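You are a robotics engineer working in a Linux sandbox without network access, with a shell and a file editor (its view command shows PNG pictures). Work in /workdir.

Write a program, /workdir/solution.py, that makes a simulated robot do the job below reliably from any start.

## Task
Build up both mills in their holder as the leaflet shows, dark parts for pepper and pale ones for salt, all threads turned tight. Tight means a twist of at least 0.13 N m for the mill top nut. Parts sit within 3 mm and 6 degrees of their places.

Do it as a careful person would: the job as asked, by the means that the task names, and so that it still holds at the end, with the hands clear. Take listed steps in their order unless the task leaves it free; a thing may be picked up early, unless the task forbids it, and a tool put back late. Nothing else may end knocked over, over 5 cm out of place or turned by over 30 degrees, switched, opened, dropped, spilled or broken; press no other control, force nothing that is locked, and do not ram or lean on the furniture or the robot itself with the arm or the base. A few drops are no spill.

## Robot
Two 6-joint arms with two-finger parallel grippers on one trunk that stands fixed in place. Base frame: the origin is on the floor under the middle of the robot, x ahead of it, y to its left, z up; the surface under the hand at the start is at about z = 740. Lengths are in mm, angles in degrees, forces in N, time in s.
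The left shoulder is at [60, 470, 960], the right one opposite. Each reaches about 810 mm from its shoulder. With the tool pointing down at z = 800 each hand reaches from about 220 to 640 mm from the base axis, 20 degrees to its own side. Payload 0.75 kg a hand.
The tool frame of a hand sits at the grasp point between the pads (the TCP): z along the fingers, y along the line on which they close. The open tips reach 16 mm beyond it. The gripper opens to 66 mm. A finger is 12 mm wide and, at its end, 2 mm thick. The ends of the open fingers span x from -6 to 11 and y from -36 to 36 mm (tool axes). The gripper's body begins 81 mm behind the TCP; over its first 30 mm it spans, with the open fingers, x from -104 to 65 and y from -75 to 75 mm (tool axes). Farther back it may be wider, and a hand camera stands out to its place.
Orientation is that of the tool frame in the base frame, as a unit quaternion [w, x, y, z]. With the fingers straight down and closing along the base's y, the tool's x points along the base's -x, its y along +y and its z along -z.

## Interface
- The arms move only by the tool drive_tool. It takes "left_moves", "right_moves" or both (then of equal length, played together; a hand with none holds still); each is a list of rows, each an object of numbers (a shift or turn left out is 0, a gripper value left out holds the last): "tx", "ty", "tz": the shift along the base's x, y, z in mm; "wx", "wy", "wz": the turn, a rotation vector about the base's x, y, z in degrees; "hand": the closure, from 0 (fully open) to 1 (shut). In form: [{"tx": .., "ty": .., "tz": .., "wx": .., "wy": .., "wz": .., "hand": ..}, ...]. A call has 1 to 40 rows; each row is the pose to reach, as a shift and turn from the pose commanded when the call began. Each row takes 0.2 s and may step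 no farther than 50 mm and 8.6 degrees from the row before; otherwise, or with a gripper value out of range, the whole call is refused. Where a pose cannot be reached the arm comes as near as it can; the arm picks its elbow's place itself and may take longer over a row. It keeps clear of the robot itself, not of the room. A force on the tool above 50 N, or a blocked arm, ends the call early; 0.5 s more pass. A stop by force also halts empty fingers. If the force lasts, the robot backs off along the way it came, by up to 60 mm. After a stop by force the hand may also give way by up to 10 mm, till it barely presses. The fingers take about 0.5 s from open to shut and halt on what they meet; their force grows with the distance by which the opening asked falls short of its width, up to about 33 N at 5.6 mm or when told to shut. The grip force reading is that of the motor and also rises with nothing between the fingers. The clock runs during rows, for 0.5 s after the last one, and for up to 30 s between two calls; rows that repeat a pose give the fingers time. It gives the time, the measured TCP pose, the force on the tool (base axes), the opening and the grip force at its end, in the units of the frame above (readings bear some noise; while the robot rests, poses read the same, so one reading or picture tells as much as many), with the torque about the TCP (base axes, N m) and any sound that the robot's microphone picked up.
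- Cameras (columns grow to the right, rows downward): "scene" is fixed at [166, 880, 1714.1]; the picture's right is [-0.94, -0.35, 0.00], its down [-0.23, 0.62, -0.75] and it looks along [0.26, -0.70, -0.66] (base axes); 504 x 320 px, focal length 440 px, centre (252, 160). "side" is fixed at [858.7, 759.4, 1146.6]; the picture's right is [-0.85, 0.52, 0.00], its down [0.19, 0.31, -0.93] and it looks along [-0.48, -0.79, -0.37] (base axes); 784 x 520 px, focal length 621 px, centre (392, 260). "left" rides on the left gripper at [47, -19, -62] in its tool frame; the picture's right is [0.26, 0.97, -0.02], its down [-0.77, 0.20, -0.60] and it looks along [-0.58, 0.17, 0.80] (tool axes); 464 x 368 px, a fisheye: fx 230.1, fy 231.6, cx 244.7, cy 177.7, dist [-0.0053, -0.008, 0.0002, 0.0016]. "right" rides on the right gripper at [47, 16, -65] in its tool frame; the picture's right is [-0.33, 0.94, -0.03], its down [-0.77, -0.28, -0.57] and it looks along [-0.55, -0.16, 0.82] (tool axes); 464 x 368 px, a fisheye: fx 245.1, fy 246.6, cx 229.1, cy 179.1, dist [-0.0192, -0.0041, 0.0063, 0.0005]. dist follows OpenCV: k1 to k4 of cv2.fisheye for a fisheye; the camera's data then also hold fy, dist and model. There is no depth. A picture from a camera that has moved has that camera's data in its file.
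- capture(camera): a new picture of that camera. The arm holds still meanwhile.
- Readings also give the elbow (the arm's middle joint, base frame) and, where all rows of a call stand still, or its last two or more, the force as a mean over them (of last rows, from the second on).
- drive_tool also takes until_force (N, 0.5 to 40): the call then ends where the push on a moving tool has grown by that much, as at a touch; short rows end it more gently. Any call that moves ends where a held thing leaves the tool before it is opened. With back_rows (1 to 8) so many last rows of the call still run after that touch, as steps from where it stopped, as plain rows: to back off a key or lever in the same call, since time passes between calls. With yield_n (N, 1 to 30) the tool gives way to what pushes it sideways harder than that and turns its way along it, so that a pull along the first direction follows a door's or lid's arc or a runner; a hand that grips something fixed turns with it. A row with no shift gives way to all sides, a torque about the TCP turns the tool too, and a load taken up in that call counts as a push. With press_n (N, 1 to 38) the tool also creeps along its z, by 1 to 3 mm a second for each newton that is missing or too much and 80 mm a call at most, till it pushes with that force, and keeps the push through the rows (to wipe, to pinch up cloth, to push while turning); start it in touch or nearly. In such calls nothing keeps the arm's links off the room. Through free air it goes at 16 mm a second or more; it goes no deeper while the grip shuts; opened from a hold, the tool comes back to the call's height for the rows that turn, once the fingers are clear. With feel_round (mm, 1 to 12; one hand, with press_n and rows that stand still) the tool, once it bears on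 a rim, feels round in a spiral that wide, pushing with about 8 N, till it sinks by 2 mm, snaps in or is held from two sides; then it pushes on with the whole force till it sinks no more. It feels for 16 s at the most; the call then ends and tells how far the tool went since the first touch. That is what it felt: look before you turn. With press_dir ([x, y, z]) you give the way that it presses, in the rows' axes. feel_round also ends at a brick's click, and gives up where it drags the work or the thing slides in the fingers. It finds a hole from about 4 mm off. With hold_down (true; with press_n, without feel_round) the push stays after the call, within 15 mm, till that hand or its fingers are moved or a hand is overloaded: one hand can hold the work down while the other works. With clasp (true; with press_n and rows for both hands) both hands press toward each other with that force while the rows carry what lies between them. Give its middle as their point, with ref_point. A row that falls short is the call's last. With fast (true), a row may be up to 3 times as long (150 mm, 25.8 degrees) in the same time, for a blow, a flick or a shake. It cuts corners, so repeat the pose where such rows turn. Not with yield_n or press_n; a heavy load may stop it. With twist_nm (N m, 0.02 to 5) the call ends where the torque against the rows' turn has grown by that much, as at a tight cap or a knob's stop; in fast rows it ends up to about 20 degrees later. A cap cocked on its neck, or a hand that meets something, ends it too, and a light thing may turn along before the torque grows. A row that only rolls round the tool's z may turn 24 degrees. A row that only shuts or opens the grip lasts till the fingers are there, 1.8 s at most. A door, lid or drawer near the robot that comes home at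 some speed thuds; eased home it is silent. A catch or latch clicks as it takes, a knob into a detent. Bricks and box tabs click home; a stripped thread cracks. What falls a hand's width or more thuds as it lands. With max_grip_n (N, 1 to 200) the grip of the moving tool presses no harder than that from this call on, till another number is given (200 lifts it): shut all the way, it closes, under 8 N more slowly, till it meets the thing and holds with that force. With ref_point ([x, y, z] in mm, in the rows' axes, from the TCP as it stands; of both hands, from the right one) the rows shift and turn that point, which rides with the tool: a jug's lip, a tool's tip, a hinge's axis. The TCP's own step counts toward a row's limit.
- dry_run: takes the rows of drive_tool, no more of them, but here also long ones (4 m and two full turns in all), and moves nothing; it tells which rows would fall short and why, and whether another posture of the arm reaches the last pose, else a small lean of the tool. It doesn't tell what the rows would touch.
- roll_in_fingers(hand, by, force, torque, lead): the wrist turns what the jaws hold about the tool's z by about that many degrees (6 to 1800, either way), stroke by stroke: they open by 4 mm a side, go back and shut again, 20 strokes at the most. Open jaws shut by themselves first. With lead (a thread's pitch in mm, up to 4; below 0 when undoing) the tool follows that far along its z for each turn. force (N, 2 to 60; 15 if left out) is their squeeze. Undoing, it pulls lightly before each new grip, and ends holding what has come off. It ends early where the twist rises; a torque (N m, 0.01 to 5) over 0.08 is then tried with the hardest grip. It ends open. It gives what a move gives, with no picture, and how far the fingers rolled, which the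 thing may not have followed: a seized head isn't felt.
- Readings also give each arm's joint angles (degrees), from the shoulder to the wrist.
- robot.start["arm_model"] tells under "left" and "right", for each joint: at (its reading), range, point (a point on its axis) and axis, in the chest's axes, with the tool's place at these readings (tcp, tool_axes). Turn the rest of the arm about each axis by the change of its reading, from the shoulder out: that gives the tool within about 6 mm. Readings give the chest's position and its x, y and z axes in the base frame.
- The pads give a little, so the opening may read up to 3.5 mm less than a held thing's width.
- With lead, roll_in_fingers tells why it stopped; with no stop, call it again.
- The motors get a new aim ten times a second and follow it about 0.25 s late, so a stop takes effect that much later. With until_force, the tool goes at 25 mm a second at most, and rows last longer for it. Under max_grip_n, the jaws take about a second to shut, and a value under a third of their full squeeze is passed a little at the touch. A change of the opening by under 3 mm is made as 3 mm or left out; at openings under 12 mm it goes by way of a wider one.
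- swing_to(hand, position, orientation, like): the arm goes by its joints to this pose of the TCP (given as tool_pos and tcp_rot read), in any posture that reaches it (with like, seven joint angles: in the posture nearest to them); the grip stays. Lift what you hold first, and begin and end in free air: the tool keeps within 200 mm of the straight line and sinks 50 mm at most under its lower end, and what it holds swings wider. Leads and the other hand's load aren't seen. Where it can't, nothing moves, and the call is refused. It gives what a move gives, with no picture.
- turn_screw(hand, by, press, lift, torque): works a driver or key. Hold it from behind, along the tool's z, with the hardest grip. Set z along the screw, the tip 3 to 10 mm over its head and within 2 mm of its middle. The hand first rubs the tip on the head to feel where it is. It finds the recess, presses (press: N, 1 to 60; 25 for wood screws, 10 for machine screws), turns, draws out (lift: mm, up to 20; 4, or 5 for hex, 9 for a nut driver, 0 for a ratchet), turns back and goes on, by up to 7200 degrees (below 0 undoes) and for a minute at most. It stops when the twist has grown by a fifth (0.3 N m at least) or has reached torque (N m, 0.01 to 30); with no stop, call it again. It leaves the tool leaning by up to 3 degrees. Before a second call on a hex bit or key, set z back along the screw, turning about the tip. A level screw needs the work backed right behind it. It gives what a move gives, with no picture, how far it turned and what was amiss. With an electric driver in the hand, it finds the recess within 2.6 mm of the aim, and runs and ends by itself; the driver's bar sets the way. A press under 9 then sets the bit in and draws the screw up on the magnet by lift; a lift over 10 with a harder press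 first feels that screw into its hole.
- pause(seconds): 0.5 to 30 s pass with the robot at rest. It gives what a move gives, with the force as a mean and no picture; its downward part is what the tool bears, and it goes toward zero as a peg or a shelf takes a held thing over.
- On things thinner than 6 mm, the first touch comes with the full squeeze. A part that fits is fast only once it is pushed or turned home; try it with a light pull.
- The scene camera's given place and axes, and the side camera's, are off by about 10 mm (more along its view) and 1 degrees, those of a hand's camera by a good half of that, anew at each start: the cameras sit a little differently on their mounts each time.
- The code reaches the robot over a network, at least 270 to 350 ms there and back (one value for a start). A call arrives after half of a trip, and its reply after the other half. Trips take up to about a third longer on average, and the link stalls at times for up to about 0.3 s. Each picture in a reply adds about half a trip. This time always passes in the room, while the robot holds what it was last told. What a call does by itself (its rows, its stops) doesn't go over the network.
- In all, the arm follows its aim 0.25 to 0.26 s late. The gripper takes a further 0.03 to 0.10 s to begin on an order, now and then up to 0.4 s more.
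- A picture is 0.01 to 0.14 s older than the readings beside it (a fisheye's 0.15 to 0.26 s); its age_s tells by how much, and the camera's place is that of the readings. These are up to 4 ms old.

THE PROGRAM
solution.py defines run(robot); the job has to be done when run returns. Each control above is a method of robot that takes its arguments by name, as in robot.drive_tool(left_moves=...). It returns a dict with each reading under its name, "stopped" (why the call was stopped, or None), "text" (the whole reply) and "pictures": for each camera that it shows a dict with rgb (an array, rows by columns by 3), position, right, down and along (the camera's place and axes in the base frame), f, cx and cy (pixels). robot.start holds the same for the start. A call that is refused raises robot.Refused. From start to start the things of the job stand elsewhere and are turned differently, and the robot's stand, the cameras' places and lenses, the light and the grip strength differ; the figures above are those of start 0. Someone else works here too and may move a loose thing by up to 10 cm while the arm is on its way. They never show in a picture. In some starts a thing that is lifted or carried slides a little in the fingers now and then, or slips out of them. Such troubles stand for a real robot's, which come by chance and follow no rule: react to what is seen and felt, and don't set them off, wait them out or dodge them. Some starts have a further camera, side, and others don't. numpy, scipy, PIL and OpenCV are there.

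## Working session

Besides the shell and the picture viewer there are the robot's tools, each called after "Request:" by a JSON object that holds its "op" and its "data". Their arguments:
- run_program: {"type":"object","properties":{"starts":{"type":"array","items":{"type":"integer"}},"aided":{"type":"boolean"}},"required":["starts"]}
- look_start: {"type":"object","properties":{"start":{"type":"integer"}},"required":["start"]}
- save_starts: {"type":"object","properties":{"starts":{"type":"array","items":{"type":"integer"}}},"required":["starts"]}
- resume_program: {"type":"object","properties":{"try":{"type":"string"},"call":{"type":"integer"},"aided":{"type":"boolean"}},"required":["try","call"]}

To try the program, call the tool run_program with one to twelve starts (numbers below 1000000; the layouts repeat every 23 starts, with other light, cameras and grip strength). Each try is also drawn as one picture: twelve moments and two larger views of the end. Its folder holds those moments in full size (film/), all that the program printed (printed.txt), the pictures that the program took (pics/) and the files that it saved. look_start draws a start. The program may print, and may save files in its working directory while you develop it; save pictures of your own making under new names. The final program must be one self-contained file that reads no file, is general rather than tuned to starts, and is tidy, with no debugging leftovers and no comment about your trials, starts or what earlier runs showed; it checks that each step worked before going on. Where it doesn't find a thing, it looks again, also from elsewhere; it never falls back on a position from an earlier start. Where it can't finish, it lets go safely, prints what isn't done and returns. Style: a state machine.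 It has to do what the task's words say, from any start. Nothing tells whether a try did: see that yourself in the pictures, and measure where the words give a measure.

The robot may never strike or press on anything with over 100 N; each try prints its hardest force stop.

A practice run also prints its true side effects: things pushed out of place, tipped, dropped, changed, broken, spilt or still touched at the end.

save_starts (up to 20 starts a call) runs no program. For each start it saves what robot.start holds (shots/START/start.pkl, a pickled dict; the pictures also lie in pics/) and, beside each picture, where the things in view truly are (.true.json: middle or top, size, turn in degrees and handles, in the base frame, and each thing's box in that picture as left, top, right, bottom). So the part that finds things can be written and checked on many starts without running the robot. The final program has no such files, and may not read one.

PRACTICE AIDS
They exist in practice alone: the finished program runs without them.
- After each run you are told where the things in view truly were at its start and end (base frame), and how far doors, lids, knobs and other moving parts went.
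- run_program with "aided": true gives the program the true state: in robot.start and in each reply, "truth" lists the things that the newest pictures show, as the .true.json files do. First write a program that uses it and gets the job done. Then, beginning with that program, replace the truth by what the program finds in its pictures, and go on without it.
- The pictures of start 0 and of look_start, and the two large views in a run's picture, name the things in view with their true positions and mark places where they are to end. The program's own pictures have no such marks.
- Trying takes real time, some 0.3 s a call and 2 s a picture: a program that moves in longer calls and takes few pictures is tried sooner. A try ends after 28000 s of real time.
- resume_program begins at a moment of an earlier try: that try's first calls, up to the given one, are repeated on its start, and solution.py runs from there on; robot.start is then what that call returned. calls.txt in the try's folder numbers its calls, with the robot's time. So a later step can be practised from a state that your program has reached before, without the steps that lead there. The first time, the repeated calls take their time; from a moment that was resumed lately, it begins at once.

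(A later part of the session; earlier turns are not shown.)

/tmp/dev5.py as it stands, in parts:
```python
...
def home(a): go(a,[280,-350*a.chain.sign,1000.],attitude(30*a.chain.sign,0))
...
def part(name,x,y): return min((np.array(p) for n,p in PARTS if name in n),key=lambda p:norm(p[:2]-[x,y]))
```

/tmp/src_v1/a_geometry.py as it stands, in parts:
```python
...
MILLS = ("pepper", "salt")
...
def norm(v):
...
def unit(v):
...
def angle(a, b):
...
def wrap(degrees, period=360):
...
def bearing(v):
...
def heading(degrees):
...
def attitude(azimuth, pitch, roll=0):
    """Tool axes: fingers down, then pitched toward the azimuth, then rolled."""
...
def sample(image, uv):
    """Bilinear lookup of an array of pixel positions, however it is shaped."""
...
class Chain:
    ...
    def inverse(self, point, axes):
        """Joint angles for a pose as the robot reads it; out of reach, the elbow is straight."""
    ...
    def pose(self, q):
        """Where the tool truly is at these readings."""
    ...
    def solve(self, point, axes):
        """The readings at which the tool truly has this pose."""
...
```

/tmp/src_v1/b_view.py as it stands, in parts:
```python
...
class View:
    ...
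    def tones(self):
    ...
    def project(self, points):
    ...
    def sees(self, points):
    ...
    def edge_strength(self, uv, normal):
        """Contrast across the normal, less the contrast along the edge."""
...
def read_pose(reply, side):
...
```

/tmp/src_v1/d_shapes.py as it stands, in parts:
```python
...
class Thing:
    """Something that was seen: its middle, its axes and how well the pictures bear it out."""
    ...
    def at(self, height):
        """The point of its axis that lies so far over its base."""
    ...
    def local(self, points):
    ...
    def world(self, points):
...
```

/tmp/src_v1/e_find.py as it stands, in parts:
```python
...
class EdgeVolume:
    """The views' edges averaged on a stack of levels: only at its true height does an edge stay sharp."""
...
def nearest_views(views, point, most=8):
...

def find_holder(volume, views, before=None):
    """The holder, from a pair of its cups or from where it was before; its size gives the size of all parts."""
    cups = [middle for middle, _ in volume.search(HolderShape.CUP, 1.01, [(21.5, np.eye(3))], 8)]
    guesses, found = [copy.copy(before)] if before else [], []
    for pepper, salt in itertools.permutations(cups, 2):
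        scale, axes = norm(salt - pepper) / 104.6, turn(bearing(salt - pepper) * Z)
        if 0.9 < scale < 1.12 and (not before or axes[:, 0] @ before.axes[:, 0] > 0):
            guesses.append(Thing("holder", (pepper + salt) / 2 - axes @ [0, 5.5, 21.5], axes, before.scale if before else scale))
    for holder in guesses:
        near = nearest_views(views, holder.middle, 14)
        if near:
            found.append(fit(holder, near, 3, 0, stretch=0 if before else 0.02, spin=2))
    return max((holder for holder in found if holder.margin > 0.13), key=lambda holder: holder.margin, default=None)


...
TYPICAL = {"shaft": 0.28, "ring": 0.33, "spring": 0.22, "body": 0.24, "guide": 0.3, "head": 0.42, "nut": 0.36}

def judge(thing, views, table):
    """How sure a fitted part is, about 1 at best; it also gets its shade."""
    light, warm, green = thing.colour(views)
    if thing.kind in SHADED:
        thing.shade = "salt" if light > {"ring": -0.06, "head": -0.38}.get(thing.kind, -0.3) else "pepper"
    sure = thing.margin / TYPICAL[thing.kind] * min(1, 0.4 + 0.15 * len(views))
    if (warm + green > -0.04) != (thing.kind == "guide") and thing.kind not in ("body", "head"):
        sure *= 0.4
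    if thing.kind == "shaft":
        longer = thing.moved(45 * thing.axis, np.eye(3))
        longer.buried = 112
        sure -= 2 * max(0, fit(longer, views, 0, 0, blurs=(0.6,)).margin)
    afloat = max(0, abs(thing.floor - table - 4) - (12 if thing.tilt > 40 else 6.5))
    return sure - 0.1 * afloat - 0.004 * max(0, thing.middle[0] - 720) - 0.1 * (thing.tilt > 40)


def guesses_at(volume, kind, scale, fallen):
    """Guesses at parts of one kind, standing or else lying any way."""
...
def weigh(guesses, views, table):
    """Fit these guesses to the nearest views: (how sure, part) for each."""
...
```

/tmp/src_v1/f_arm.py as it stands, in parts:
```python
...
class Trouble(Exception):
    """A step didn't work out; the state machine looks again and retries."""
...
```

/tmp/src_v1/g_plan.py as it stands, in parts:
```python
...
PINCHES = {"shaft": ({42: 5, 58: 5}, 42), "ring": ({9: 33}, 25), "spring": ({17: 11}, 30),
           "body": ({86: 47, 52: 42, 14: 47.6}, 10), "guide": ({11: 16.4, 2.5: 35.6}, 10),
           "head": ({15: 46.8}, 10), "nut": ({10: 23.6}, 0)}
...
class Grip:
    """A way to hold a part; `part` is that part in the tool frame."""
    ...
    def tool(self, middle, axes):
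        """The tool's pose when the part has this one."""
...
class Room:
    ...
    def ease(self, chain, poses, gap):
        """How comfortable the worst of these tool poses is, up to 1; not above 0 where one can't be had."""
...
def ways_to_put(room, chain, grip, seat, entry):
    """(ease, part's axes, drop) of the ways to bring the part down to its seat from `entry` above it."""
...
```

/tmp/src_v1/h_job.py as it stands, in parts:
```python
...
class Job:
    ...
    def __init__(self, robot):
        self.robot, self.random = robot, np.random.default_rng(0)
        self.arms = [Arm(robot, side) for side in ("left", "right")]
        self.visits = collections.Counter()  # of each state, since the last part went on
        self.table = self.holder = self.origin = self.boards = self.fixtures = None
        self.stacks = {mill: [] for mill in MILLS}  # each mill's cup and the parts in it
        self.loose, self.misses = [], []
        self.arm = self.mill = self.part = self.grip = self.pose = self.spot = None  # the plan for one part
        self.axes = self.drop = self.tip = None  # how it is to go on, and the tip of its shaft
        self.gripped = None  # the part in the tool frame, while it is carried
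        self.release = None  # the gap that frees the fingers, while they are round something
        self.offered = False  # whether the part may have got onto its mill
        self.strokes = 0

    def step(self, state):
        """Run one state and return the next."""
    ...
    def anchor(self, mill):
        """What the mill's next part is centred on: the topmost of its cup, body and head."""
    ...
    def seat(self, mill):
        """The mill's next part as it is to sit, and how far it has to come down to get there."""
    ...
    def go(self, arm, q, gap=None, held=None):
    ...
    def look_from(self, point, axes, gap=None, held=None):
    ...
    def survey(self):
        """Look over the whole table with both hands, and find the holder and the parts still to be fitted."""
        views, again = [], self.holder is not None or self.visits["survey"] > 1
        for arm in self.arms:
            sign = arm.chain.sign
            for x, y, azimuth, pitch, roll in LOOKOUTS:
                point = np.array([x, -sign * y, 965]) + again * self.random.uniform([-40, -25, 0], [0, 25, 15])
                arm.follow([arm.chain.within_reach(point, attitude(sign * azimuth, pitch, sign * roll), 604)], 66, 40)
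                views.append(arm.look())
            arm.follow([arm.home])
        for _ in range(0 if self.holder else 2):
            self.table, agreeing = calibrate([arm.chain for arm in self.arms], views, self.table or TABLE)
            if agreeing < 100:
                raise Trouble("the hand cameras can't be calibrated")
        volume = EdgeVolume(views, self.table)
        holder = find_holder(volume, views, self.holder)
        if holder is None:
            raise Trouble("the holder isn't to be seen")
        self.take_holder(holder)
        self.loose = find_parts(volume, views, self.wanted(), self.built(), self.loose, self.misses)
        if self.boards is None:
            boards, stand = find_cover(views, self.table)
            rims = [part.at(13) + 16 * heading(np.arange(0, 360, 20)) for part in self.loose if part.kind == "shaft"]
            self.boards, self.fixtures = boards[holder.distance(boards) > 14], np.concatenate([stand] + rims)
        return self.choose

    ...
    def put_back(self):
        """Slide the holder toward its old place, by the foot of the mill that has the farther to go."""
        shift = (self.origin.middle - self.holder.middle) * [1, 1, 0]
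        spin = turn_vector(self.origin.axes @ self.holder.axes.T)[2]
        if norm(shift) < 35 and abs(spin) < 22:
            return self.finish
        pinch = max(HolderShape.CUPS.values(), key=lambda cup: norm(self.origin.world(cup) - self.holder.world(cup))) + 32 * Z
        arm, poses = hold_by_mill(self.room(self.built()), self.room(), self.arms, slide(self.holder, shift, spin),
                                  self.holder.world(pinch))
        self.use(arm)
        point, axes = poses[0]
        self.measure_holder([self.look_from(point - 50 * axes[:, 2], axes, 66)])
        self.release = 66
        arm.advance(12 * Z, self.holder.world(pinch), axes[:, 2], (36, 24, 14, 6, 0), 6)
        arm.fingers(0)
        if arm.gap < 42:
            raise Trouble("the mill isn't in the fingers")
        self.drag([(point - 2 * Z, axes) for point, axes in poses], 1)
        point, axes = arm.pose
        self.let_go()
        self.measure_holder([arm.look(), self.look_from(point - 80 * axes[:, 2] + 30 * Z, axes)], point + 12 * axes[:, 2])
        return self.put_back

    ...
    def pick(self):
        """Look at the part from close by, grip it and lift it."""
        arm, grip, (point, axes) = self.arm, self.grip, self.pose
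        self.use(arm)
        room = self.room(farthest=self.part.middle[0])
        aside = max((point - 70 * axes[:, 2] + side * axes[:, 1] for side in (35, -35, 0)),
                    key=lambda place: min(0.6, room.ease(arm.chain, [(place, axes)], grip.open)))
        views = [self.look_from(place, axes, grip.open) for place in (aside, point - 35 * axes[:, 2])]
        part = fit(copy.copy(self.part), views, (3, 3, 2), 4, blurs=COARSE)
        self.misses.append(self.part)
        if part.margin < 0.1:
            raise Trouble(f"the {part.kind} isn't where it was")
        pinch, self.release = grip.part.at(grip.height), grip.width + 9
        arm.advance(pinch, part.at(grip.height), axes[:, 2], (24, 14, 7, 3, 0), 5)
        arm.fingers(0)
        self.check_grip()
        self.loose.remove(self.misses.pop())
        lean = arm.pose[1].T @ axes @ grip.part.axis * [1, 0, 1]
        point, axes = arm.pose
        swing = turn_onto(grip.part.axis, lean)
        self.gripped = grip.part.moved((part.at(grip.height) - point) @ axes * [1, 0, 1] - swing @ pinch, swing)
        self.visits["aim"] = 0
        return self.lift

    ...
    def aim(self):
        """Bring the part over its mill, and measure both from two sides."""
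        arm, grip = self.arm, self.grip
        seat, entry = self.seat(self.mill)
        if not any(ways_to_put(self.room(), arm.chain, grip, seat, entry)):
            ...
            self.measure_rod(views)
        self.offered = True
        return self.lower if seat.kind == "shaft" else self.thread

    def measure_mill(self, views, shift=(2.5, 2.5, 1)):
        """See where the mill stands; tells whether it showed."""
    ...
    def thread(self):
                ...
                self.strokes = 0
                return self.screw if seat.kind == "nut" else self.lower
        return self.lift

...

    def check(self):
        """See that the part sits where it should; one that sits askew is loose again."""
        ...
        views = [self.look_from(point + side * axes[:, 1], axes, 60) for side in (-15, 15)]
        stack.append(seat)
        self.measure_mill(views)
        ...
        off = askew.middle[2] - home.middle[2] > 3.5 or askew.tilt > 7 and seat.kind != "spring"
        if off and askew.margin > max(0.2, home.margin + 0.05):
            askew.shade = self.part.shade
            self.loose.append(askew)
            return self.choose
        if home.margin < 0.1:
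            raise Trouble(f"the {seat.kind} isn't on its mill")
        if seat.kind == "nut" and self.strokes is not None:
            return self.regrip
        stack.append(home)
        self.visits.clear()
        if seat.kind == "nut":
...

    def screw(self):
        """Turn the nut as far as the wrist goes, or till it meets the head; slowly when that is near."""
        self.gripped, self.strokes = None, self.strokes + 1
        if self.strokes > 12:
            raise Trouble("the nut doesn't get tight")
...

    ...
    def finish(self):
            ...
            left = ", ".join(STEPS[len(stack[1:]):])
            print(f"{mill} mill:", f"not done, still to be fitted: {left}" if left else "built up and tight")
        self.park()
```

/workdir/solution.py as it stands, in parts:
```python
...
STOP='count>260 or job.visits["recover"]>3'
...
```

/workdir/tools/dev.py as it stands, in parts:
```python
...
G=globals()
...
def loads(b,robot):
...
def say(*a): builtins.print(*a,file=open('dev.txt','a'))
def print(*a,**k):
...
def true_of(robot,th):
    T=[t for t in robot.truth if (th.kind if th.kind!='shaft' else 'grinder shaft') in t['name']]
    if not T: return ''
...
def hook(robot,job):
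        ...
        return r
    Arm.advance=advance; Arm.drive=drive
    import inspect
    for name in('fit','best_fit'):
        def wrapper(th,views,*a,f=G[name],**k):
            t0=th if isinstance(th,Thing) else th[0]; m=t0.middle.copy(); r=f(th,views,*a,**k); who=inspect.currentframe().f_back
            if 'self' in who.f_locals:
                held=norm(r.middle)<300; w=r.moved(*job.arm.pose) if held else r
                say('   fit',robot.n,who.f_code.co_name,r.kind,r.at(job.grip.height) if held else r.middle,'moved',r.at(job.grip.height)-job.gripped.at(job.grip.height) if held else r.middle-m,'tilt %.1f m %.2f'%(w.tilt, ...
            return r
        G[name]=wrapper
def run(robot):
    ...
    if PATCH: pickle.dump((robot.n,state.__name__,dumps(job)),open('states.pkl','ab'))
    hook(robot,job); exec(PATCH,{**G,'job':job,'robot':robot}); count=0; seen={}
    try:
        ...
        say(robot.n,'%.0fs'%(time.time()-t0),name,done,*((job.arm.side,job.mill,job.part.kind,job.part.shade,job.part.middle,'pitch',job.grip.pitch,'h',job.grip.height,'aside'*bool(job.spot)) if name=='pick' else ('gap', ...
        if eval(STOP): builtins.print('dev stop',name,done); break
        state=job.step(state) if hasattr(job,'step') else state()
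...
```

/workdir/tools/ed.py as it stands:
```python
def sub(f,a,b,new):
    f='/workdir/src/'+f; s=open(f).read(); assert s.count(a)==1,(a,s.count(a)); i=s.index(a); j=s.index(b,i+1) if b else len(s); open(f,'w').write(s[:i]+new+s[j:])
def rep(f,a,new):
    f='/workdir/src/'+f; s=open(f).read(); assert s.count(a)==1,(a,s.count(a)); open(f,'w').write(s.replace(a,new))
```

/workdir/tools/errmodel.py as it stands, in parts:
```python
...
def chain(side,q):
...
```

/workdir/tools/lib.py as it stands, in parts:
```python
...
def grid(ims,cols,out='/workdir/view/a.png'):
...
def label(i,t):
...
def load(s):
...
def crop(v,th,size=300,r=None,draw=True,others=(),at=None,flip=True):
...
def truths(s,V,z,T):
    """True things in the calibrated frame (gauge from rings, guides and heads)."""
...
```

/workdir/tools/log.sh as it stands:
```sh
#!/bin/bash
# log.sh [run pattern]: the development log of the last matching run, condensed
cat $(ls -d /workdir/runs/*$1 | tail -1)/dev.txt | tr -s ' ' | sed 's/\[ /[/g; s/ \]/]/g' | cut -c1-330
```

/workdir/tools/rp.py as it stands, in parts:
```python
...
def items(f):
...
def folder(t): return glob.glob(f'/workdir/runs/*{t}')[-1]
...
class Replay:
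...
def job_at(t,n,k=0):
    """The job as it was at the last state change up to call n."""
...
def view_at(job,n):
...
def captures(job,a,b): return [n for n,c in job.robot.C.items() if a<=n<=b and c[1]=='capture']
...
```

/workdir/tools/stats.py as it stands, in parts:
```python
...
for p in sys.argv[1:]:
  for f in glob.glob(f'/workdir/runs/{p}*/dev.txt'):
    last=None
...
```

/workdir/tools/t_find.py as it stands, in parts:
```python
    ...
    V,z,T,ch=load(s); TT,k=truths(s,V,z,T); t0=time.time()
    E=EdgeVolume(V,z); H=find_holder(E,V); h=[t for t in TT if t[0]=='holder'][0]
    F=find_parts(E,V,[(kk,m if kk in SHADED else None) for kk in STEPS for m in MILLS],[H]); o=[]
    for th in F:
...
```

```bash
cd /workdir && tools/py <<'E'
R=Replay('030_start3')
for n in (227,228,229,230): c=R.C[n]; print(n,c[3]['right_finger_gap'],c[3]['right_finger_force'],c[3]['time_s'],c[3]['text'].split('time_s')[0][:200])
for t in ['030_start1','030_start2','030_start3']:
    R=Replay(t); o=[]; g=[]
    for n,name,b in items(folder(t)+'/states.pkl'):
        if name=='lift': job=loads(b,R); g.append(f'{job.part.kind[:2]}{job.arm.gap-job.grip.width:.1f}')
        if name=='screw':
            job=loads(b,R); a=job.arm; q=a.chain.inverse(*read_pose(R.C[n+1][3],a.side)); seat=job.seat(job.mill)[0]
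            z=lambda q:(a.chain.pose(q)[0][2]-12-seat.at(10)[2])
            o.append(('\n  ' if job.strokes==0 else '')+f'{abs(q[5]-a.q[5]):.0f}:{z(a.q):.1f}>{z(q):.1f}')
        if name=='tighten':
            i=n+1; tw=[]
            while 'hand' not in R.C[i][2][a.side+'_moves'][0]: tw.append(R.C[i][3][a.side+'_moment'][2]); i+=1
            o.append('\n     '+str(tw))
    print(t,*g,*o)
E
bash tools/log.sh 030_start3 | grep -A3 "pick 3" | tail -4 | cut -c1-200; bash tools/log.sh 030_start3 | grep -A14 -m1 " tow " | cut -c1-200; bash tools/log.sh 030_start3 | grep -A14 -m1 " put_back " | cut -c1-200
```

```text
227 54.2 0.0 420.6 
228 54.2 0.0 421.6 
229 38.8 33.3 427.6 
230 42.8 0.0 430.0 
030_start1 sh-0.4 sh-0.2 ri-0.2 ri-0.1 sp0.0 sp-0.2 bo-0.5 bo-0.4 gu-0.2 gu-0.4 he-0.5 he0.1 nu-1.2 nu-1.2 nu-1.2 
  315:6.1>5.8 335:1.9>1.3 335:1.0>1.7 336:0.3>-0.3 335:1.3>0.2 139:1.0>0.7 137:-1.8>-2.7 140:0.8>1.9 26:-2.2>-2.1 
     [0.07, 0.22, 0.29, 0.15] 
  315:4.0>3.3 336:3.6>2.9 335:-0.4>-0.3 335:-0.4>-0.8 335:1.1>1.4 139:-1.7>-2.1 137:-0.4>-0.6 140:-1.2>-1.6 
     [0.05, 0.25, 0.22, 0.29, 0.18]
030_start2 sh-0.4 sh-0.4 ri-0.3 ri-0.3 sp-0.5 sp-0.5 bo0.3 bo0.0 gu-1.3 gu-0.5 he0.8 he0.5 nu-0.9 nu-1.2 
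  316:7.4>6.6 335:2.5>2.3 336:2.7>1.8 336:1.0>0.9 336:0.5>0.3 140:0.7>0.5 13:0.1>-0.2 
     [0.11, 0.2, 0.21, 0.28, 0.34, 0.14] 
  309:5.9>4.8 335:1.0>0.2 336:1.7>1.6 335:0.3>0.1 335:-0.9>-1.4 139:-1.0>-1.3 
     [0.03, 0.18, 0.2, 0.26, 0.27, 0.28, 0.32, 0.18]
030_start3 sh-0.8 sh-0.4 ri-0.1 ri-0.7 sp-0.5 sp-0.1 bo-0.3 bo-1.5 gu-0.4 gu-1.0 he-0.1 he-0.1 nu-1.3 nu-1.0 
  317:4.7>4.0 335:5.7>6.0 335:1.8>2.4 336:2.3>1.4 335:-0.5>0.1 137:-0.3>-0.7 105:-2.9>-0.2 
     [0.2, 0.23, 0.3, 0.21] 
  319:7.6>6.6 335:0.4>4.0 336:2.3>1.6 335:0.8>0.2 336:-1.6>0.3 137:-0.5>0.5 104:-1.3>-0.9 
     [0.25, 0.26, 0.31, 0.24]
297 508s pick 3 right pepper ring pepper [479. -282.1 744.3] pitch 30 h 9 
 fit 302 pick ring [479.2 -280.5 745.2] moved [0.2 1.5 1.] tilt 1.5 m 0.53 true-fit [1.8 3.5 0.8] tilt 0
 adv 307 True (-8.3 9.1 22.1) (-7.2 3.8 12.6) (-3.7 1.9 6.2) (-1.8 1.2 3.1) (-0.3 -0.0 0.0)
308 525s lift 3
66 145s tow 0
 fit 69 measure_holder holder [493.4 -93. 728.7] moved [-0.9 0. -0.3] tilt 0.0 m 0.39 true-fit [0.6 6. 16.3] tilt 0 dyaw 0
 adv 74 True (0.3 -0.3 12.1) (-0.0 -0.3 6.9) (-0.0 -0.7 3.2) (-0.4 -0.8 -0.5)
 fit 83 measure_holder holder [329.2 -53.2 728.9] moved [-8.1 50.1 0.1] tilt 0.0 m 0.38 true-fit [0.8 4.2 16.1] tilt 0 dyaw 0
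83 194s choose 0
83 194s tow 0
 fit 85 measure_holder holder [328.9 -52.5 729.] moved [-0.3 0.7 0.1] tilt 0.0 m 0.44 true-fit [1.1 3.5 16.] tilt 0 dyaw 1
 adv 90 True (-0.2 -0.2 11.2) (-1.2 -0.9 6.8) (-1.0 -0.6 2.4) (-1.2 -0.9 -0.2)
 fit 98 measure_holder holder [312.8 -22.1 729.] moved [21. -49.6 -0.] tilt 0.0 m 0.40 true-fit [0.2 4.1 16.] tilt 0 dyaw 1
98 222s choose 0
98 222s pick 0 right salt shaft salt [584. -282.5 814.4] pitch 42 h 42 
 fit 103 pick shaft [583.8 -280.9 815.5] moved [-0.2 1.5 1.1] tilt 0.1 m 0.27 true-fit [2.2 4.9 -0.5] tilt 0 dyaw -2
 adv 108 True (-13.1 5.4 18.8) (-9.6 3.0 10.9) (-5.6 2.2 6.4) (-2.8 0.4 2.1) (0.7 -0.4 0.3)
109 236s lift 0
 fit 111 measure_held shaft [3.5 1.2 11.] moved [-0.4 1.2 -0.3] tilt 0.6 m 0.29 true-fit [3.1 4.8 -0.8] tilt 1 dyaw -1
889 1871s put_back 14
 fit 894 measure_holder holder [316.4 -24.8 731.8] moved [3. -2.6 1.6] tilt 0.0 m 0.18 true-fit [-3.4 6.8 13.2] tilt 0 dyaw 1
 adv 899 True (1.4 23.6 28.5) (-1.8 19.2 14.9) (-2.8 11.0 7.6) (-1.1 5.8 2.0) (0.4 1.0 -0.9)
 fit 907 measure_holder holder [408.1 -63.6 731.1] moved [-0.1 -33.1 -0.7] tilt 0.0 m 0.21 true-fit [-1.1 6.6 13.9] tilt 0 dyaw 1
907 1960s put_back 14
 fit 912 measure_holder holder [406. -60.6 729.] moved [-2.2 3. -2.1] tilt 0.0 m 0.25 true-fit [1. 3.6 16.] tilt 0 dyaw -1
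 adv 917 True (1.2 -31.0 19.9) (0.1 -20.8 13.0) (0.0 -12.3 7.3) (-1.2 -5.5 3.6) (0.2 0.1 0.4)
 fit 925 measure_holder holder [477.8 -84.7 729.3] moved [-0.7 49.2 0.4] tilt 0.0 m 0.21 true-fit [1.2 6.7 15.7] tilt 0 dyaw 0
925 2040s put_back 14
925 2040s finish 14
 >> pepper mill: built up and tight
 >> salt mill: built up and tight
```

```bash
cd /workdir && cat > tools/nuts.py <<'E'
# the nuts' turn against their shafts, from the pictures' truth, after each tightening
from rp import *
for p in sys.argv[1:]:
  for f in sorted(glob.glob(f'/workdir/runs/{p}*')):
    t=f.split('/')[-1]; R=Replay(t); n0=[n for n,name,b in items(f+'/states.pkl') if name=='tighten']; o={m:[] for m in MILLS}
    for n,c in R.C.items():
        if n0 and n>n0[0] and c[1]=='capture':
            T=c[3].get('truth') or []
            for m in MILLS:
                sh=[x for x in T if x['name']==m+' grinder shaft']; bo=[x for x in T if x['name']==m+' mill body']
                nu=[x for x in T if 'nut' in x['name'] and sh and norm(np.subtract(x['centre'],sh[0]['centre'])[:2])<5]
                if nu: o[m].append(f"{n}:{wrap(nu[0]['yaw']-sh[0]['yaw']):.0f}"+(f"/b{wrap(bo[0]['yaw']-sh[0]['yaw']):.0f}" if bo else ''))
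    print(t,*[f'\n   {m} '+' '.join(v) for m,v in o.items()])
E
cd tools; python nuts.py 030; cd ..; tools/py <<'E'
R=Replay('030_start3'); print([x for x in R.C[925][3]['truth'] if 'nut' in x['name'] or 'holder' in x['name']][:2])
E
ls runs/030_start3; cat runs/030_start3/printed.txt
```

```text
030_start0 
   pepper  
   salt 
030_start1 
   pepper 731:122/b89 733:122/b89 738:122/b89 740:122/b89 748:122/b89 750:122/b89 760:122/b89 762:122/b89 770:122/b89 773:122/b89 775:122/b89 862:122/b89 864:122/b89 867:122/b89 878:121/b91 880:121/b91 
   salt 862:-117/b44 864:-117/b44 867:-117/b44 878:-117/b41 880:-117/b41
030_start2 
   pepper 699:-81/b147 701:-81/b147 706:-81/b147 708:-81/b147 716:-81/b147 718:-81/b147 720:-81/b147 777:-81/b147 779:-81/b147 784:-81/b147 795:-81/b135 797:-81/b135 800:-81/b135 810:-81/b132 812:-81/b132 
   salt 777:-96/b-36 779:-96/b-36 784:-96/b-36 795:-96/b-37 797:-96/b-37 800:-96/b-37 810:-97/b-37 812:-97/b-37
030_start3 
   pepper 887:-54/b97 889:-54/b97 894:-54/b97 905:-53/b96 907:-53/b96 912:-53/b96 923:-54/b96 925:-54/b96 
   salt 809:108/b-19 811:108/b-19 815:108/b-19 817:108/b-19 825:108/b-19 828:108/b-19 830:108/b-19 887:108/b-19 889:108/b-19 894:108/b-19 905:108/b0 907:108/b0 912:108/b0 923:108/b0 925:108/b0
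[{'name': 'mill holder', 'centre': [479.0, -78.0, 745.0], 'size': [205.0, 98.0, 29.0], 'yaw': 31.0, 'tilt': 0, 'foot_top_z': [730.0, 759.0]}, {'name': 'mill top nut', 'centre': [522.0, -46.0, 899.0], 'size': [24.0, 24.0, 18.0], 'yaw': 23.0, 'tilt': 0, 'foot_top_z': [890.0, 908.0]}]
calls.pkl
calls.txt
dev.txt
film
film.png
pics
printed.txt
solution.py
states.pkl
pick: the ring isn't in the fingers
salt nut: tight at 0.30 N m
pepper nut: tight at 0.31 N m
pepper mill: built up and tight
salt mill: built up and tight
```

```bash
cd /workdir && tools/py <<'E'
def coils(th,views,pitches):
    h=np.linspace(5,25,60); out=[]
    for v in views:
        b=bearing(th.local(v.eye)); P=th.world(5.2*heading(b+np.arange(-50,51,20))[:,None]+(h-13.25)[:,None]*Z)
        t=np.diff(sample(v.tones().mean(2),v.project(P)))*np.hanning(59)
        out.append((abs(t@np.exp(2j*np.pi*h[1:,None]/pitches))**2).sum(0)/(t**2+.3).sum()/20)
    return np.mean(out,0)
np.set_printoptions(precision=2)
for t in ['030_start0','030_start1','030_start2','030_start3']:
    S=[e[:2] for e in items(folder(t)+'/states.pkl')]; R=Replay(t)
    for (n,name,b),(m,_) in zip(items(folder(t)+'/states.pkl'),S[1:]):
        if name=='check':
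            job=loads(b,R); k=job.part.kind
            if k in('ring','spring'):
                V=[view_at(job,i) for i in captures(job,n+1,m)]
                if k=='ring': job.stacks[job.mill].append(job.seat(job.mill)[0])
                job.measure_mill(V); th=job.seat(job.mill)[0]; print(t,k,round(angle(V[0].eye-th.middle,Z)),round(norm(V[0].eye-th.middle)),coils(th,V,np.array([2.6,2.9,3.1,3.3,3.6,4])))
E
```

```text
030_start0 ring 31 146 [0.   0.   0.   0.   0.   0.01]
030_start0 ring 33 142 [0.   0.   0.   0.   0.01 0.02]
030_start0 spring 41 134 [0.12 0.49 0.55 0.42 0.19 0.08]
030_start1 ring 41 121 [0.03 0.09 0.1  0.09 0.07 0.07]
030_start1 ring 35 136 [0.01 0.02 0.03 0.05 0.09 0.14]
030_start1 spring 40 121 [0.11 0.44 0.53 0.44 0.23 0.11]
030_start1 spring 41 152 [0.05 0.24 0.31 0.25 0.12 0.1 ]
030_start2 ring 44 146 [0.01 0.02 0.02 0.02 0.02 0.07]
030_start2 ring 45 155 [0.   0.01 0.02 0.02 0.02 0.05]
030_start2 spring 51 138 [0.08 0.51 0.73 0.68 0.35 0.09]
030_start2 spring 44 158 [0.06 0.41 0.57 0.52 0.27 0.07]
030_start3 ring 50 138 [0.02 0.03 0.05 0.08 0.12 0.13]
030_start3 ring 40 133 [0.01 0.03 0.04 0.05 0.05 0.04]
030_start3 spring 44 133 [0.1  0.57 0.71 0.58 0.28 0.08]
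030_start3 spring 38 130 [0.06 0.34 0.55 0.56 0.33 0.1 ]
```

```bash
cd /workdir/tools && python - <<'E'
from ed import *
rep('e_find.py','''def judge(thing, views, table):''','''def glitter(spring, views):
    """How much busier the pictures are along a spring than beside it; its outline alone is faint."""
    scores = []
    for view in views:
        aside = np.outer([-3, 0, 3, -13, -11, 11, 13], unit(np.cross(spring.axis, spring.middle - view.eye)))
        points = np.linspace(spring.at(3), spring.at(25), 12)[:, None] + aside
        uv = view.project(points)
        across, _ = view.edge_strength(uv, unit(uv[:, 2:3] - uv[:, :1])[..., ::-1] * [1, -1])
        busy = across ** 2 / (across ** 2 + 25) * view.sees(points)
        scores.append(busy[:, :3].mean() - busy[:, 3:].mean())
    return np.mean(scores)


def coils(spring, views):
    """How plainly the stripes of a spring's coils show in close views from the side, up to about 1."""
    heights, scores = np.linspace(-8, 12, 60)[:, None], []
    for view in views:
        front = 5.2 * heading(bearing(spring.local(view.eye)) + np.arange(-50, 51, 20))
        tones = np.diff(sample(view.tones().mean(2), view.project(spring.world(front[:, None] + heights * Z)))) * np.hanning(59)
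        scores.append((abs(tones @ np.exp(2j * np.pi * heights[1:] / 3.1)) ** 2).sum() / (tones ** 2 + 0.3).sum() / 20)
    return np.mean(scores)


def judge(thing, views, table):''')
rep('e_find.py','''    if thing.kind == "shaft":
        longer''','''    if thing.kind == "spring":
        sure = min(sure, 1) * max(0, glitter(thing, views) - 0.1) / 0.3
    if thing.kind == "shaft":
        longer''')
rep('e_find.py','''def find_holder(volume, views, before=None):
    """The holder, from a pair of its cups or from where it was before; its size gives the size of all parts."""''',
'''def find_holder(volume, views, before, filled):
    """The holder, from a pair of its cups or from where it was before; its size gives the size of all parts."""''')
rep('e_find.py','(not before or axes[:, 0]','(not filled or axes[:, 0]')
rep('h_job.py','find_holder(volume, views, self.holder)','find_holder(volume, views, self.holder, any(stack[1:] for stack in self.stacks.values()))')
rep('h_job.py','''        if part.margin < 0.1:
''','''        if glitter(part, views) < 0.2 if part.kind == "spring" else part.margin < 0.5 * TYPICAL[part.kind]:
''')
sub('h_job.py','    def check(self)','        stack.append(seat)','''    def inspect(self, seat):
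        """Two close views of a place on a mill, from the side."""
        arm, room = self.arm, self.room()
        azimuth = bearing(seat.middle - arm.chain.shoulder)
        ways = [attitude(azimuth + askance, pitch) for pitch in (25, 35, 12, 0) for askance in (0, 30, -30, 60, -60)]
        pairs = [[(seat.at(seat.shape.height) + axes @ [0, side, -48], axes) for side in (-15, 15)] for axes in ways]
        return [self.look_from(*pose, 62) for pose in max(pairs, key=lambda poses: min(0.6, room.ease(arm.chain, poses, 62)))]

    def check(self):
        """See that the part sits where it should; one that sits askew is loose again."""
        stack, self.offered = self.stacks[self.mill], False
        seat, _ = self.seat(self.mill)
        views = self.inspect(seat)
''')
rep('h_job.py','''        if home.margin < 0.1:
''','''        if (coils(seat, views) if seat.kind == "spring" else home.margin) < 0.15:
''')
rep('h_job.py','''        if seat.kind == "nut" and self.strokes is not None:
            return self.regrip
''','''        if seat.kind == "nut" and self.strokes is not None:
            self.go(self.arm, self.arm.chain.solve(*self.grip.tool(home.middle + 22 * Z, self.axes)))
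            return self.regrip
''')
rep('h_job.py','''        if off and askew.margin > max(0.2, home.margin + 0.05):
''','''        if off and askew.margin > max(0.2, home.margin + 0.05) and seat.kind != "nut":
''')
rep('h_job.py','if self.strokes > 12:','if self.strokes > 15:')
E
sed -n '/def inspect/,/def screw/p' ../src/h_job.py
```

```text
    def inspect(self, seat):
        """Two close views of a place on a mill, from the side."""
        arm, room = self.arm, self.room()
        azimuth = bearing(seat.middle - arm.chain.shoulder)
        ways = [attitude(azimuth + askance, pitch) for pitch in (25, 35, 12, 0) for askance in (0, 30, -30, 60, -60)]
        pairs = [[(seat.at(seat.shape.height) + axes @ [0, side, -48], axes) for side in (-15, 15)] for axes in ways]
        return [self.look_from(*pose, 62) for pose in max(pairs, key=lambda poses: min(0.6, room.ease(arm.chain, poses, 62)))]

    def check(self):
        """See that the part sits where it should; one that sits askew is loose again."""
        stack, self.offered = self.stacks[self.mill], False
        seat, _ = self.seat(self.mill)
        views = self.inspect(seat)
        stack.append(seat)
        self.measure_mill(views)
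        seat = stack.pop()
        seat.buried = {"shaft": 7, "ring": 3, "body": 10}.get(seat.kind, -np.inf)
        home = fit(copy.copy(seat), views, (1, 1, 0.4), 1, blurs=COARSE[2:], others=stack, pivot=0)
        askew = fit(seat.moved(4 * Z, np.eye(3)), views, 4, 6, blurs=COARSE, others=stack, pivot=0)
        off = askew.middle[2] - home.middle[2] > 3.5 or askew.tilt > 7 and seat.kind != "spring"
        if off and askew.margin > max(0.2, home.margin + 0.05) and seat.kind != "nut":
            askew.shade = self.part.shade
            self.loose.append(askew)
            return self.choose
        if (coils(seat, views) if seat.kind == "spring" else home.margin) < 0.15:
            raise Trouble(f"the {seat.kind} isn't on its mill")
        if seat.kind == "nut" and self.strokes is not None:
            self.go(self.arm, self.arm.chain.solve(*self.grip.tool(home.middle + 22 * Z, self.axes)))
            return self.regrip
        stack.append(home)
        self.visits.clear()
        if seat.kind == "nut":
            self.measure_holder(views, home.middle)
        return self.choose

    def screw(self):
```

```bash
cd /workdir/tools && python - <<'E'
from ed import *
rep('h_job.py','''        pairs = [[(seat.at(seat.shape.height) + axes @ [0, side, -48], axes) for side in (-15, 15)] for axes in ways]
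''','''        place = seat.at(max(PINCHES[seat.kind][0]))
        pairs = [[(place + axes @ [0, side, -55], axes) for side in (-15, 15)] for axes in ways]
''')
sub('h_job.py','        if off and askew.margin','        self.visits.clear()','''        part = askew if off and askew.margin > max(0.2, home.margin + 0.05) else home
        if (coils(part, views) if part.kind == "spring" else part.margin) < 0.15:
            raise Trouble(f"the {part.kind} isn't on its mill")
        if part.kind == "nut" and not self.tight:
            self.go(self.arm, self.arm.chain.solve(*self.grip.tool(part.middle + 22 * Z, self.axes)))
            return self.regrip
        if part is askew and not self.tight:
            part.shade = self.part.shade
            self.loose.append(part)
            return self.choose
        stack.append(home)
''')
rep('h_job.py','''        self.visits.clear()
        if seat.kind == "nut":''','''        self.visits.clear()
        if self.tight:''')
rep('h_job.py','self.strokes = None','self.tight = True')
rep('h_job.py','''                self.strokes = 0
                return self.screw if''','''                return self.screw if''')
rep('h_job.py','''        self.offered = True
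''','''        self.offered, self.strokes, self.tight = True, 0, False
''')
rep('h_job.py','''        self.strokes = 0

''','''        self.strokes, self.tight = 0, False  # of a nut

''')
rep('h_job.py','''        if norm(shift) < 35 and abs(spin) < 22:
            return self.finish
''','''        if norm(shift) < 35 and abs(spin) < 22:
            self.origin = None
        if not self.origin or self.visits["put_back"] > 7:
            return self.finish
''')
rep('h_job.py','''if left else "built up and tight")
''','''if left else "built up and tight")
        if self.origin:
            print(f"not done: the holder is still {norm(self.holder.middle - self.origin.middle):.0f} mm from its old place")
''')
s=open('t_find.py').read().replace('find_holder(E,V)','find_holder(E,V,None,False)').replace('for m in MILLS],[H])','for m in MILLS],[H],[],[])'); open('t_find.py','w').write(s)
s=open('dev.py').read()
s=s.replace("    import inspect\n","""    import inspect
    for name in('coils','glitter'):
        def w2(th,views,f=G[name]):
            r=f(th,views)
            if 'self' in inspect.currentframe().f_back.f_locals: say('  ',f.__name__,'%.2f'%r)
            return r
        G[name]=w2
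""")
s=s.replace("        if eval(STOP)","""        if name=='choose' and last=='survey': say('   loose',*[f'{p.kind}{(p.shade or "")[:1]}({p.middle[0]:.0f},{p.middle[1]:.0f})'+f'L{p.tilt:.0f}'*int(p.tilt>15)+f':{p.sure:.2f}' for p in job.loose],'holder %.2f'%job.holder.margin)
        last=name
        if eval(STOP)""").replace("count=0; seen={}","count=0; seen={}; last=None")
open('dev.py','w').write(s)
E
cat > fakerun.py <<'E'
from rp import *
job,state=job_at('030_start2',66); job.robot.upto=0
def fake(th,views,*a,**k): th.margin=.5; return th
lib.fit=fake; lib.coils=lib.glitter=lambda *a:.5; o=[]
while state and len(o)<170: o.append(state.__name__); state=job.step(state)
print(' '.join(o).replace('choose pick lift aim thread lower check','.').replace('regrip screw tighten','~'),job.robot.n)
E
export OMP_NUM_THREADS=1; (python t_find.py 0 1 2 3 5 7 > /tmp/a.txt 2>&1 & python fakerun.py; python t_find.py 8 10 13 16 17 19; wait); cat /tmp/a.txt
```

```text
Traceback (most recent call last):
  File "/workdir/tools/t_find.py", line 4, in <module>
    E=EdgeVolume(V,z); H=find_holder(E,V); h=[t for t in TT if t[0]=='holder'][0]
                         ~~~~~~~~~~~^^^^^
TypeError: find_holder() missing 2 required positional arguments: 'before' and 'filled'Traceback (most recent call last):
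  File "<stdin>", line 21, in <module>
  File "/workdir/tools/ed.py", line 4, in rep
    f='/workdir/src/'+f; s=open(f).read(); assert s.count(a)==1,(a,s.count(a)); open(f,'w').write(s.replace(a,new))
                                                  ^^^^^^^^^^^^^
AssertionError: ('self.strokes = None', 2)
Traceback (most recent call last):
  File "/workdir/tools/fakerun.py", line 5, in <module>
    while state and len(o)<170: o.append(state.__name__); state=job.step(state)
                                                                ~~~~~~~~^^^^^^^
  File "/workdir/src/h_job.py", line 37, in step
    return state()
  File "/workdir/src/h_job.py", line 442, in check
    if self.tight:
       ^^^^^^^^^^
AttributeError: 'Job' object has no attribute 'tight'. Did you mean: 'tighten'?
Traceback (most recent call last):
  File "/workdir/tools/t_find.py", line 4, in <module>
    E=EdgeVolume(V,z); H=find_holder(E,V); h=[t for t in TT if t[0]=='holder'][0]
                         ~~~~~~~~~~~^^^^^
TypeError: find_holder() missing 2 required positional arguments: 'before' and 'filled'
```

```bash
cd /workdir && grep -n "strokes\|def \(check\|screw\|tighten\|recover\|finish\|regrip\)" src/h_job.py; wc -l src/h_job.py
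```

```text
31:        self.strokes = 0
93:    def check_grip(self):
382:                self.strokes = 0
418:    def check(self):
446:    def screw(self):
448:        self.gripped, self.strokes = None, self.strokes + 1
449:        if self.strokes > 15:
451:        return self.regrip if self.arm.roll(360, 22 if self.strokes <= 5 else 7, twist_nm=0.17) else self.tighten
453:    def regrip(self):
460:        pinch = np.r_[self.tip[:2], seat.at(grip.height)[2] + max(0, THREAD - LEAD * self.strokes)]
466:    def tighten(self):
474:                self.strokes = None
480:    def recover(self):
491:    def finish(self):
496 src/h_job.py
```

```bash
cd /workdir/tools && python - <<'E'
from ed import *
rep('h_job.py','  self.strokes = None\n','  self.tight = True\n')
rep('h_job.py','''                self.strokes = 0
                return self.screw if''','''                return self.screw if''')
rep('h_job.py','''        self.offered = True
''','''        self.offered, self.strokes, self.tight = True, 0, False
''')
rep('h_job.py','''        self.strokes = 0

''','''        self.strokes, self.tight = 0, False  # of a nut

''')
rep('h_job.py','''        if norm(shift) < 35 and abs(spin) < 22:
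            return self.finish
''','''        if norm(shift) < 35 and abs(spin) < 22:
            self.origin = None
        if not self.origin or self.visits["put_back"] > 7:
            return self.finish
''')
rep('h_job.py','''if left else "built up and tight")
''','''if left else "built up and tight")
        if self.origin:
            print(f"not done: the holder is still {norm(self.holder.middle - self.origin.middle):.0f} mm from its old place")
''')
s=open('t_find.py').read().replace('find_holder(E,V)','find_holder(E,V,None,False)').replace('for m in MILLS],[H])','for m in MILLS],[H],[],[])'); open('t_find.py','w').write(s)
s=open('dev.py').read()
s=s.replace("    import inspect\n","""    import inspect
    for name in('coils','glitter'):
        def w2(th,views,f=G[name]):
            r=f(th,views)
            if 'self' in inspect.currentframe().f_back.f_locals: say('  ',f.__name__,'%.2f'%r)
            return r
        G[name]=w2
""")
s=s.replace("        if eval(STOP)","""        if name=='choose' and last=='survey': say('   loose',*[f'{p.kind}{(p.shade or "")[:1]}({p.middle[0]:.0f},{p.middle[1]:.0f})'+f'L{p.tilt:.0f}'*int(p.tilt>15)+f':{p.sure:.2f}' for p in job.loose],'holder %.2f'%job.holder.margin)
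        last=name
        if eval(STOP)""").replace("count=0; seen={}","count=0; seen={}; last=None")
open('dev.py','w').write(s)
E
export OMP_NUM_THREADS=1; (python t_find.py 0 1 2 3 5 7 > /tmp/a.txt 2>&1 & python fakerun.py; python t_find.py 8 10 13 16 17 19; wait); cat /tmp/a.txt
```

```text
pepper nut: tight at 0.30 N m
put_aside: no clear way for the hand
choose tow choose pick lift aim lower check choose pick lift aim lower check . . . . . . . . . . choose pick lift aim thread screw ~ ~ ~ ~ ~ check choose rearrange pick lift put_aside choose rearrange pick lift put_aside choose rearrange pick lift put_aside choose rearrange pick lift put_aside choose rearrange pick lift put_aside recover lift put_aside choose rearrange pick lift put_aside choose rearrange pick lift put_aside choose rearrange pick lift put_aside choose rearrange pick lift put_aside choose rearrange pick lift put_aside choose rearrange pick lift put_aside choose rearrange pick lift put_aside choose 974
8 14 H [ 0.4 -0.8  1. ] -0.5 -0.004 0.26 t 30 
      body salt 1.44 [-0.6  0.  -0.8] tilt 90/90 axis -14 salt mill body -104.0 
      nut None 0.38 [ 3.2  0.2 -3.6] tilt 20/83 axis 176 mill top nut -17.0
10 14 H [-0.6  0.1 -1.3] 0.1 0.011 0.23 t 28 
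      body salt 1.82 [-0.5 -0.4  0.2] tilt 91/90 axis -81 salt mill body -171.0 
      body pepper 1.43 [0.9 0.4 0.5] tilt 179/0 axis -167 pepper mill body 156.0 
      spring None 0.91 [-1.7 -0.8  1.7] tilt 0/0 axis -91 mill spring -95.0
13 14 H [-0.8  1.2 -0.9] -0.7 0.007 0.28 t 28 
      body salt 1.48 [ 0.1 -0.9 -3.3] tilt 71/71 axis -4 salt mill body 86.0 
      shaft pepper 1.05 [-1.2  0.1  3.4] tilt 0/0 axis -155 pepper grinder shaft -160.0 
      spring None 0.80 [-0.4 -0.6 -2.4] tilt 0/0 axis -141 mill spring 59.0
16 14 H [-0.   0.1  1.2] -0.3 0.003 0.32 t 14
17 13 H [-0.4 -0.2  0.1] 0.1 -0.001 0.29 t 16 
      nut None 0.88 [ -0.3   0.3 -65.8] tilt 26/0 axis -168 pepper grinder shaft -131.0
19 14 H [-0.3  0.5 -0.8] -0.0 0.003 0.32 t 12 
      guide None 1.13 [ -0.1  -0.1 -10.6] tilt 180/0 axis -76 shaft guide 163.0 
      ring salt 0.77 [ 1.1  0.4 -0.9] tilt 0/14 axis 13 salt grinder ring -29.0
0 14 H [ 0.2  0.9 -0.2] -0.2 0.0 0.32 t 13
1 14 H [-0.2  0.   0.1] -0.0 0.002 0.39 t 12
2 14 H [0.6 0.6 0.5] -0.4 -0.004 0.35 t 15
3 14 H [ 0.4 -1.2 -0.3] -0.6 0.004 0.35 t 13
5 14 H [-0.8 -0.7 -0.4] -0.5 0.004 0.35 t 15
7 14 H [ 0.  -0.7  0.5] -0.4 -0.002 0.35 t 28 
      body salt 1.55 [-0.1  0.6 -0.1] tilt 90/90 axis 138 salt mill body 49.0
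```

```bash
cd /workdir && tools/py <<'E'
job,state=job_at('030_start2',66); job.robot.upto=0; real=lib.fit
def fake(th,views,*a,**k): th.margin=.5; return th
lib.fit=fake; g=lib.glitter; lib.coils=lib.glitter=lambda *a:.5
while job.visits['rearrange']<2: state=job.step(state)
print(job.mill,job.part.middle,[(m,job.anchor(m).middle,[round(norm((a.chain.shoulder-job.anchor(m).middle)[:2])) for a in job.arms]) for m in MILLS],job.table,job.spot.middle)
seat,entry=job.seat(job.mill); G=Grip(job.part,10,0,0)
for a in job.arms: p,A=G.tool(seat.middle+(entry+12)*Z,seat.axes); print(a.side,a.chain.errors[:9],a.chain.solve(p,A),len(list(ways_to_put(job.room(),a.chain,G,seat,entry))))
lib.fit=real; lib.glitter=g; ims=[]
for s in (17,8):
    V,z,T,ch=load(s); TT,k=truths(s,V,z,T); E=EdgeVolume(V,z)
    for kind in ('nut','shaft')[:2 if s==17 else 1]:
        R=sorted([e for f in(False,True) for e in weigh(guesses_at(E,kind,k,f),V,z)],key=lambda e:-e[0])
        print(s,kind,[t[2].round() for t in TT if t[0]==kind],*[f'{e[0]:.2f}@{e[1].middle.round()}t{e[1].tilt:.0f}' for e in R[:10]])
    for t in TT:
        if t[0]=='nut': th=Thing('nut',t[2],np.eye(3),k); ims+=[label(crop(v,th,160,draw=None,r=25),s) for v in nearest_views(V,th.middle)[:6]]
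    del E
grid(ims,6)
E
```

```text
pepper nut: tight at 0.30 N m
salt [341.7 224.1 755.9] [('pepper', array([348.1, -38.6, 891.2]), [585, 519]), ('salt', array([453.5, -13.7, 891.2]), [624, 603])] 749.7340471450383 [351.3 212.1 758.8]
left [-0.4  0.2 -0.   0.6  0.7  1.  -0.2  0.3 -0.4] [ 51.2  61.3  11.2  -0.6 106.5 123.2] 0
right [-0.4 -0.1  0.5  1.7 -0.5 -4.   0.2 -0.3  0.5] [ 49.7  61.2  10.8  -1.7 108.2 -20.1] 0
17 nut [array([473., 193., 755.]), array([ 584., -516.,  762.])] 0.91@[ 653. -217.  759.]t0 0.91@[ 653. -217.  759.]t0 0.88@[ 626. -344.  766.]t26 0.87@[ 552. -180.  759.]t0 0.87@[ 552. -180.  759.]t0 0.76@[473. 193. 755.]t0 0.70@[ 446. -267.  761.]t0 0.70@[ 446. -267.  761.]t0 0.70@[473. 193. 755.]t0 0.65@[664.  95. 767.]t28
17 shaft [array([ 626., -344.,  832.]), array([648.,  -4., 832.])] 1.32@[648.  -4. 832.]t0 1.32@[648.  -4. 832.]t0 0.82@[ 626. -344.  831.]t0 0.82@[ 626. -344.  831.]t0 0.33@[379. 486. 750.]t94 0.33@[429. 483. 750.]t94 0.31@[403. 485. 750.]t94 0.29@[707. 470. 829.]t0 0.28@[709. 470. 821.]t0 0.28@[454. 482. 752.]t90
8 nut [array([539., 345., 753.]), array([ 542., -437.,  756.])] 0.73@[540. 345. 752.]t0 0.73@[540. 345. 752.]t0 0.64@[638. 116. 764.]t23 0.61@[524.  -6. 756.]t0 0.60@[524.  -6. 757.]t0 0.58@[ 575. -100.  757.]t0 0.58@[ 575. -100.  757.]t0 0.54@[ 379. -398.  759.]t0 0.54@[ 379. -398.  759.]t0 0.43@[450. 371. 756.]t24
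```

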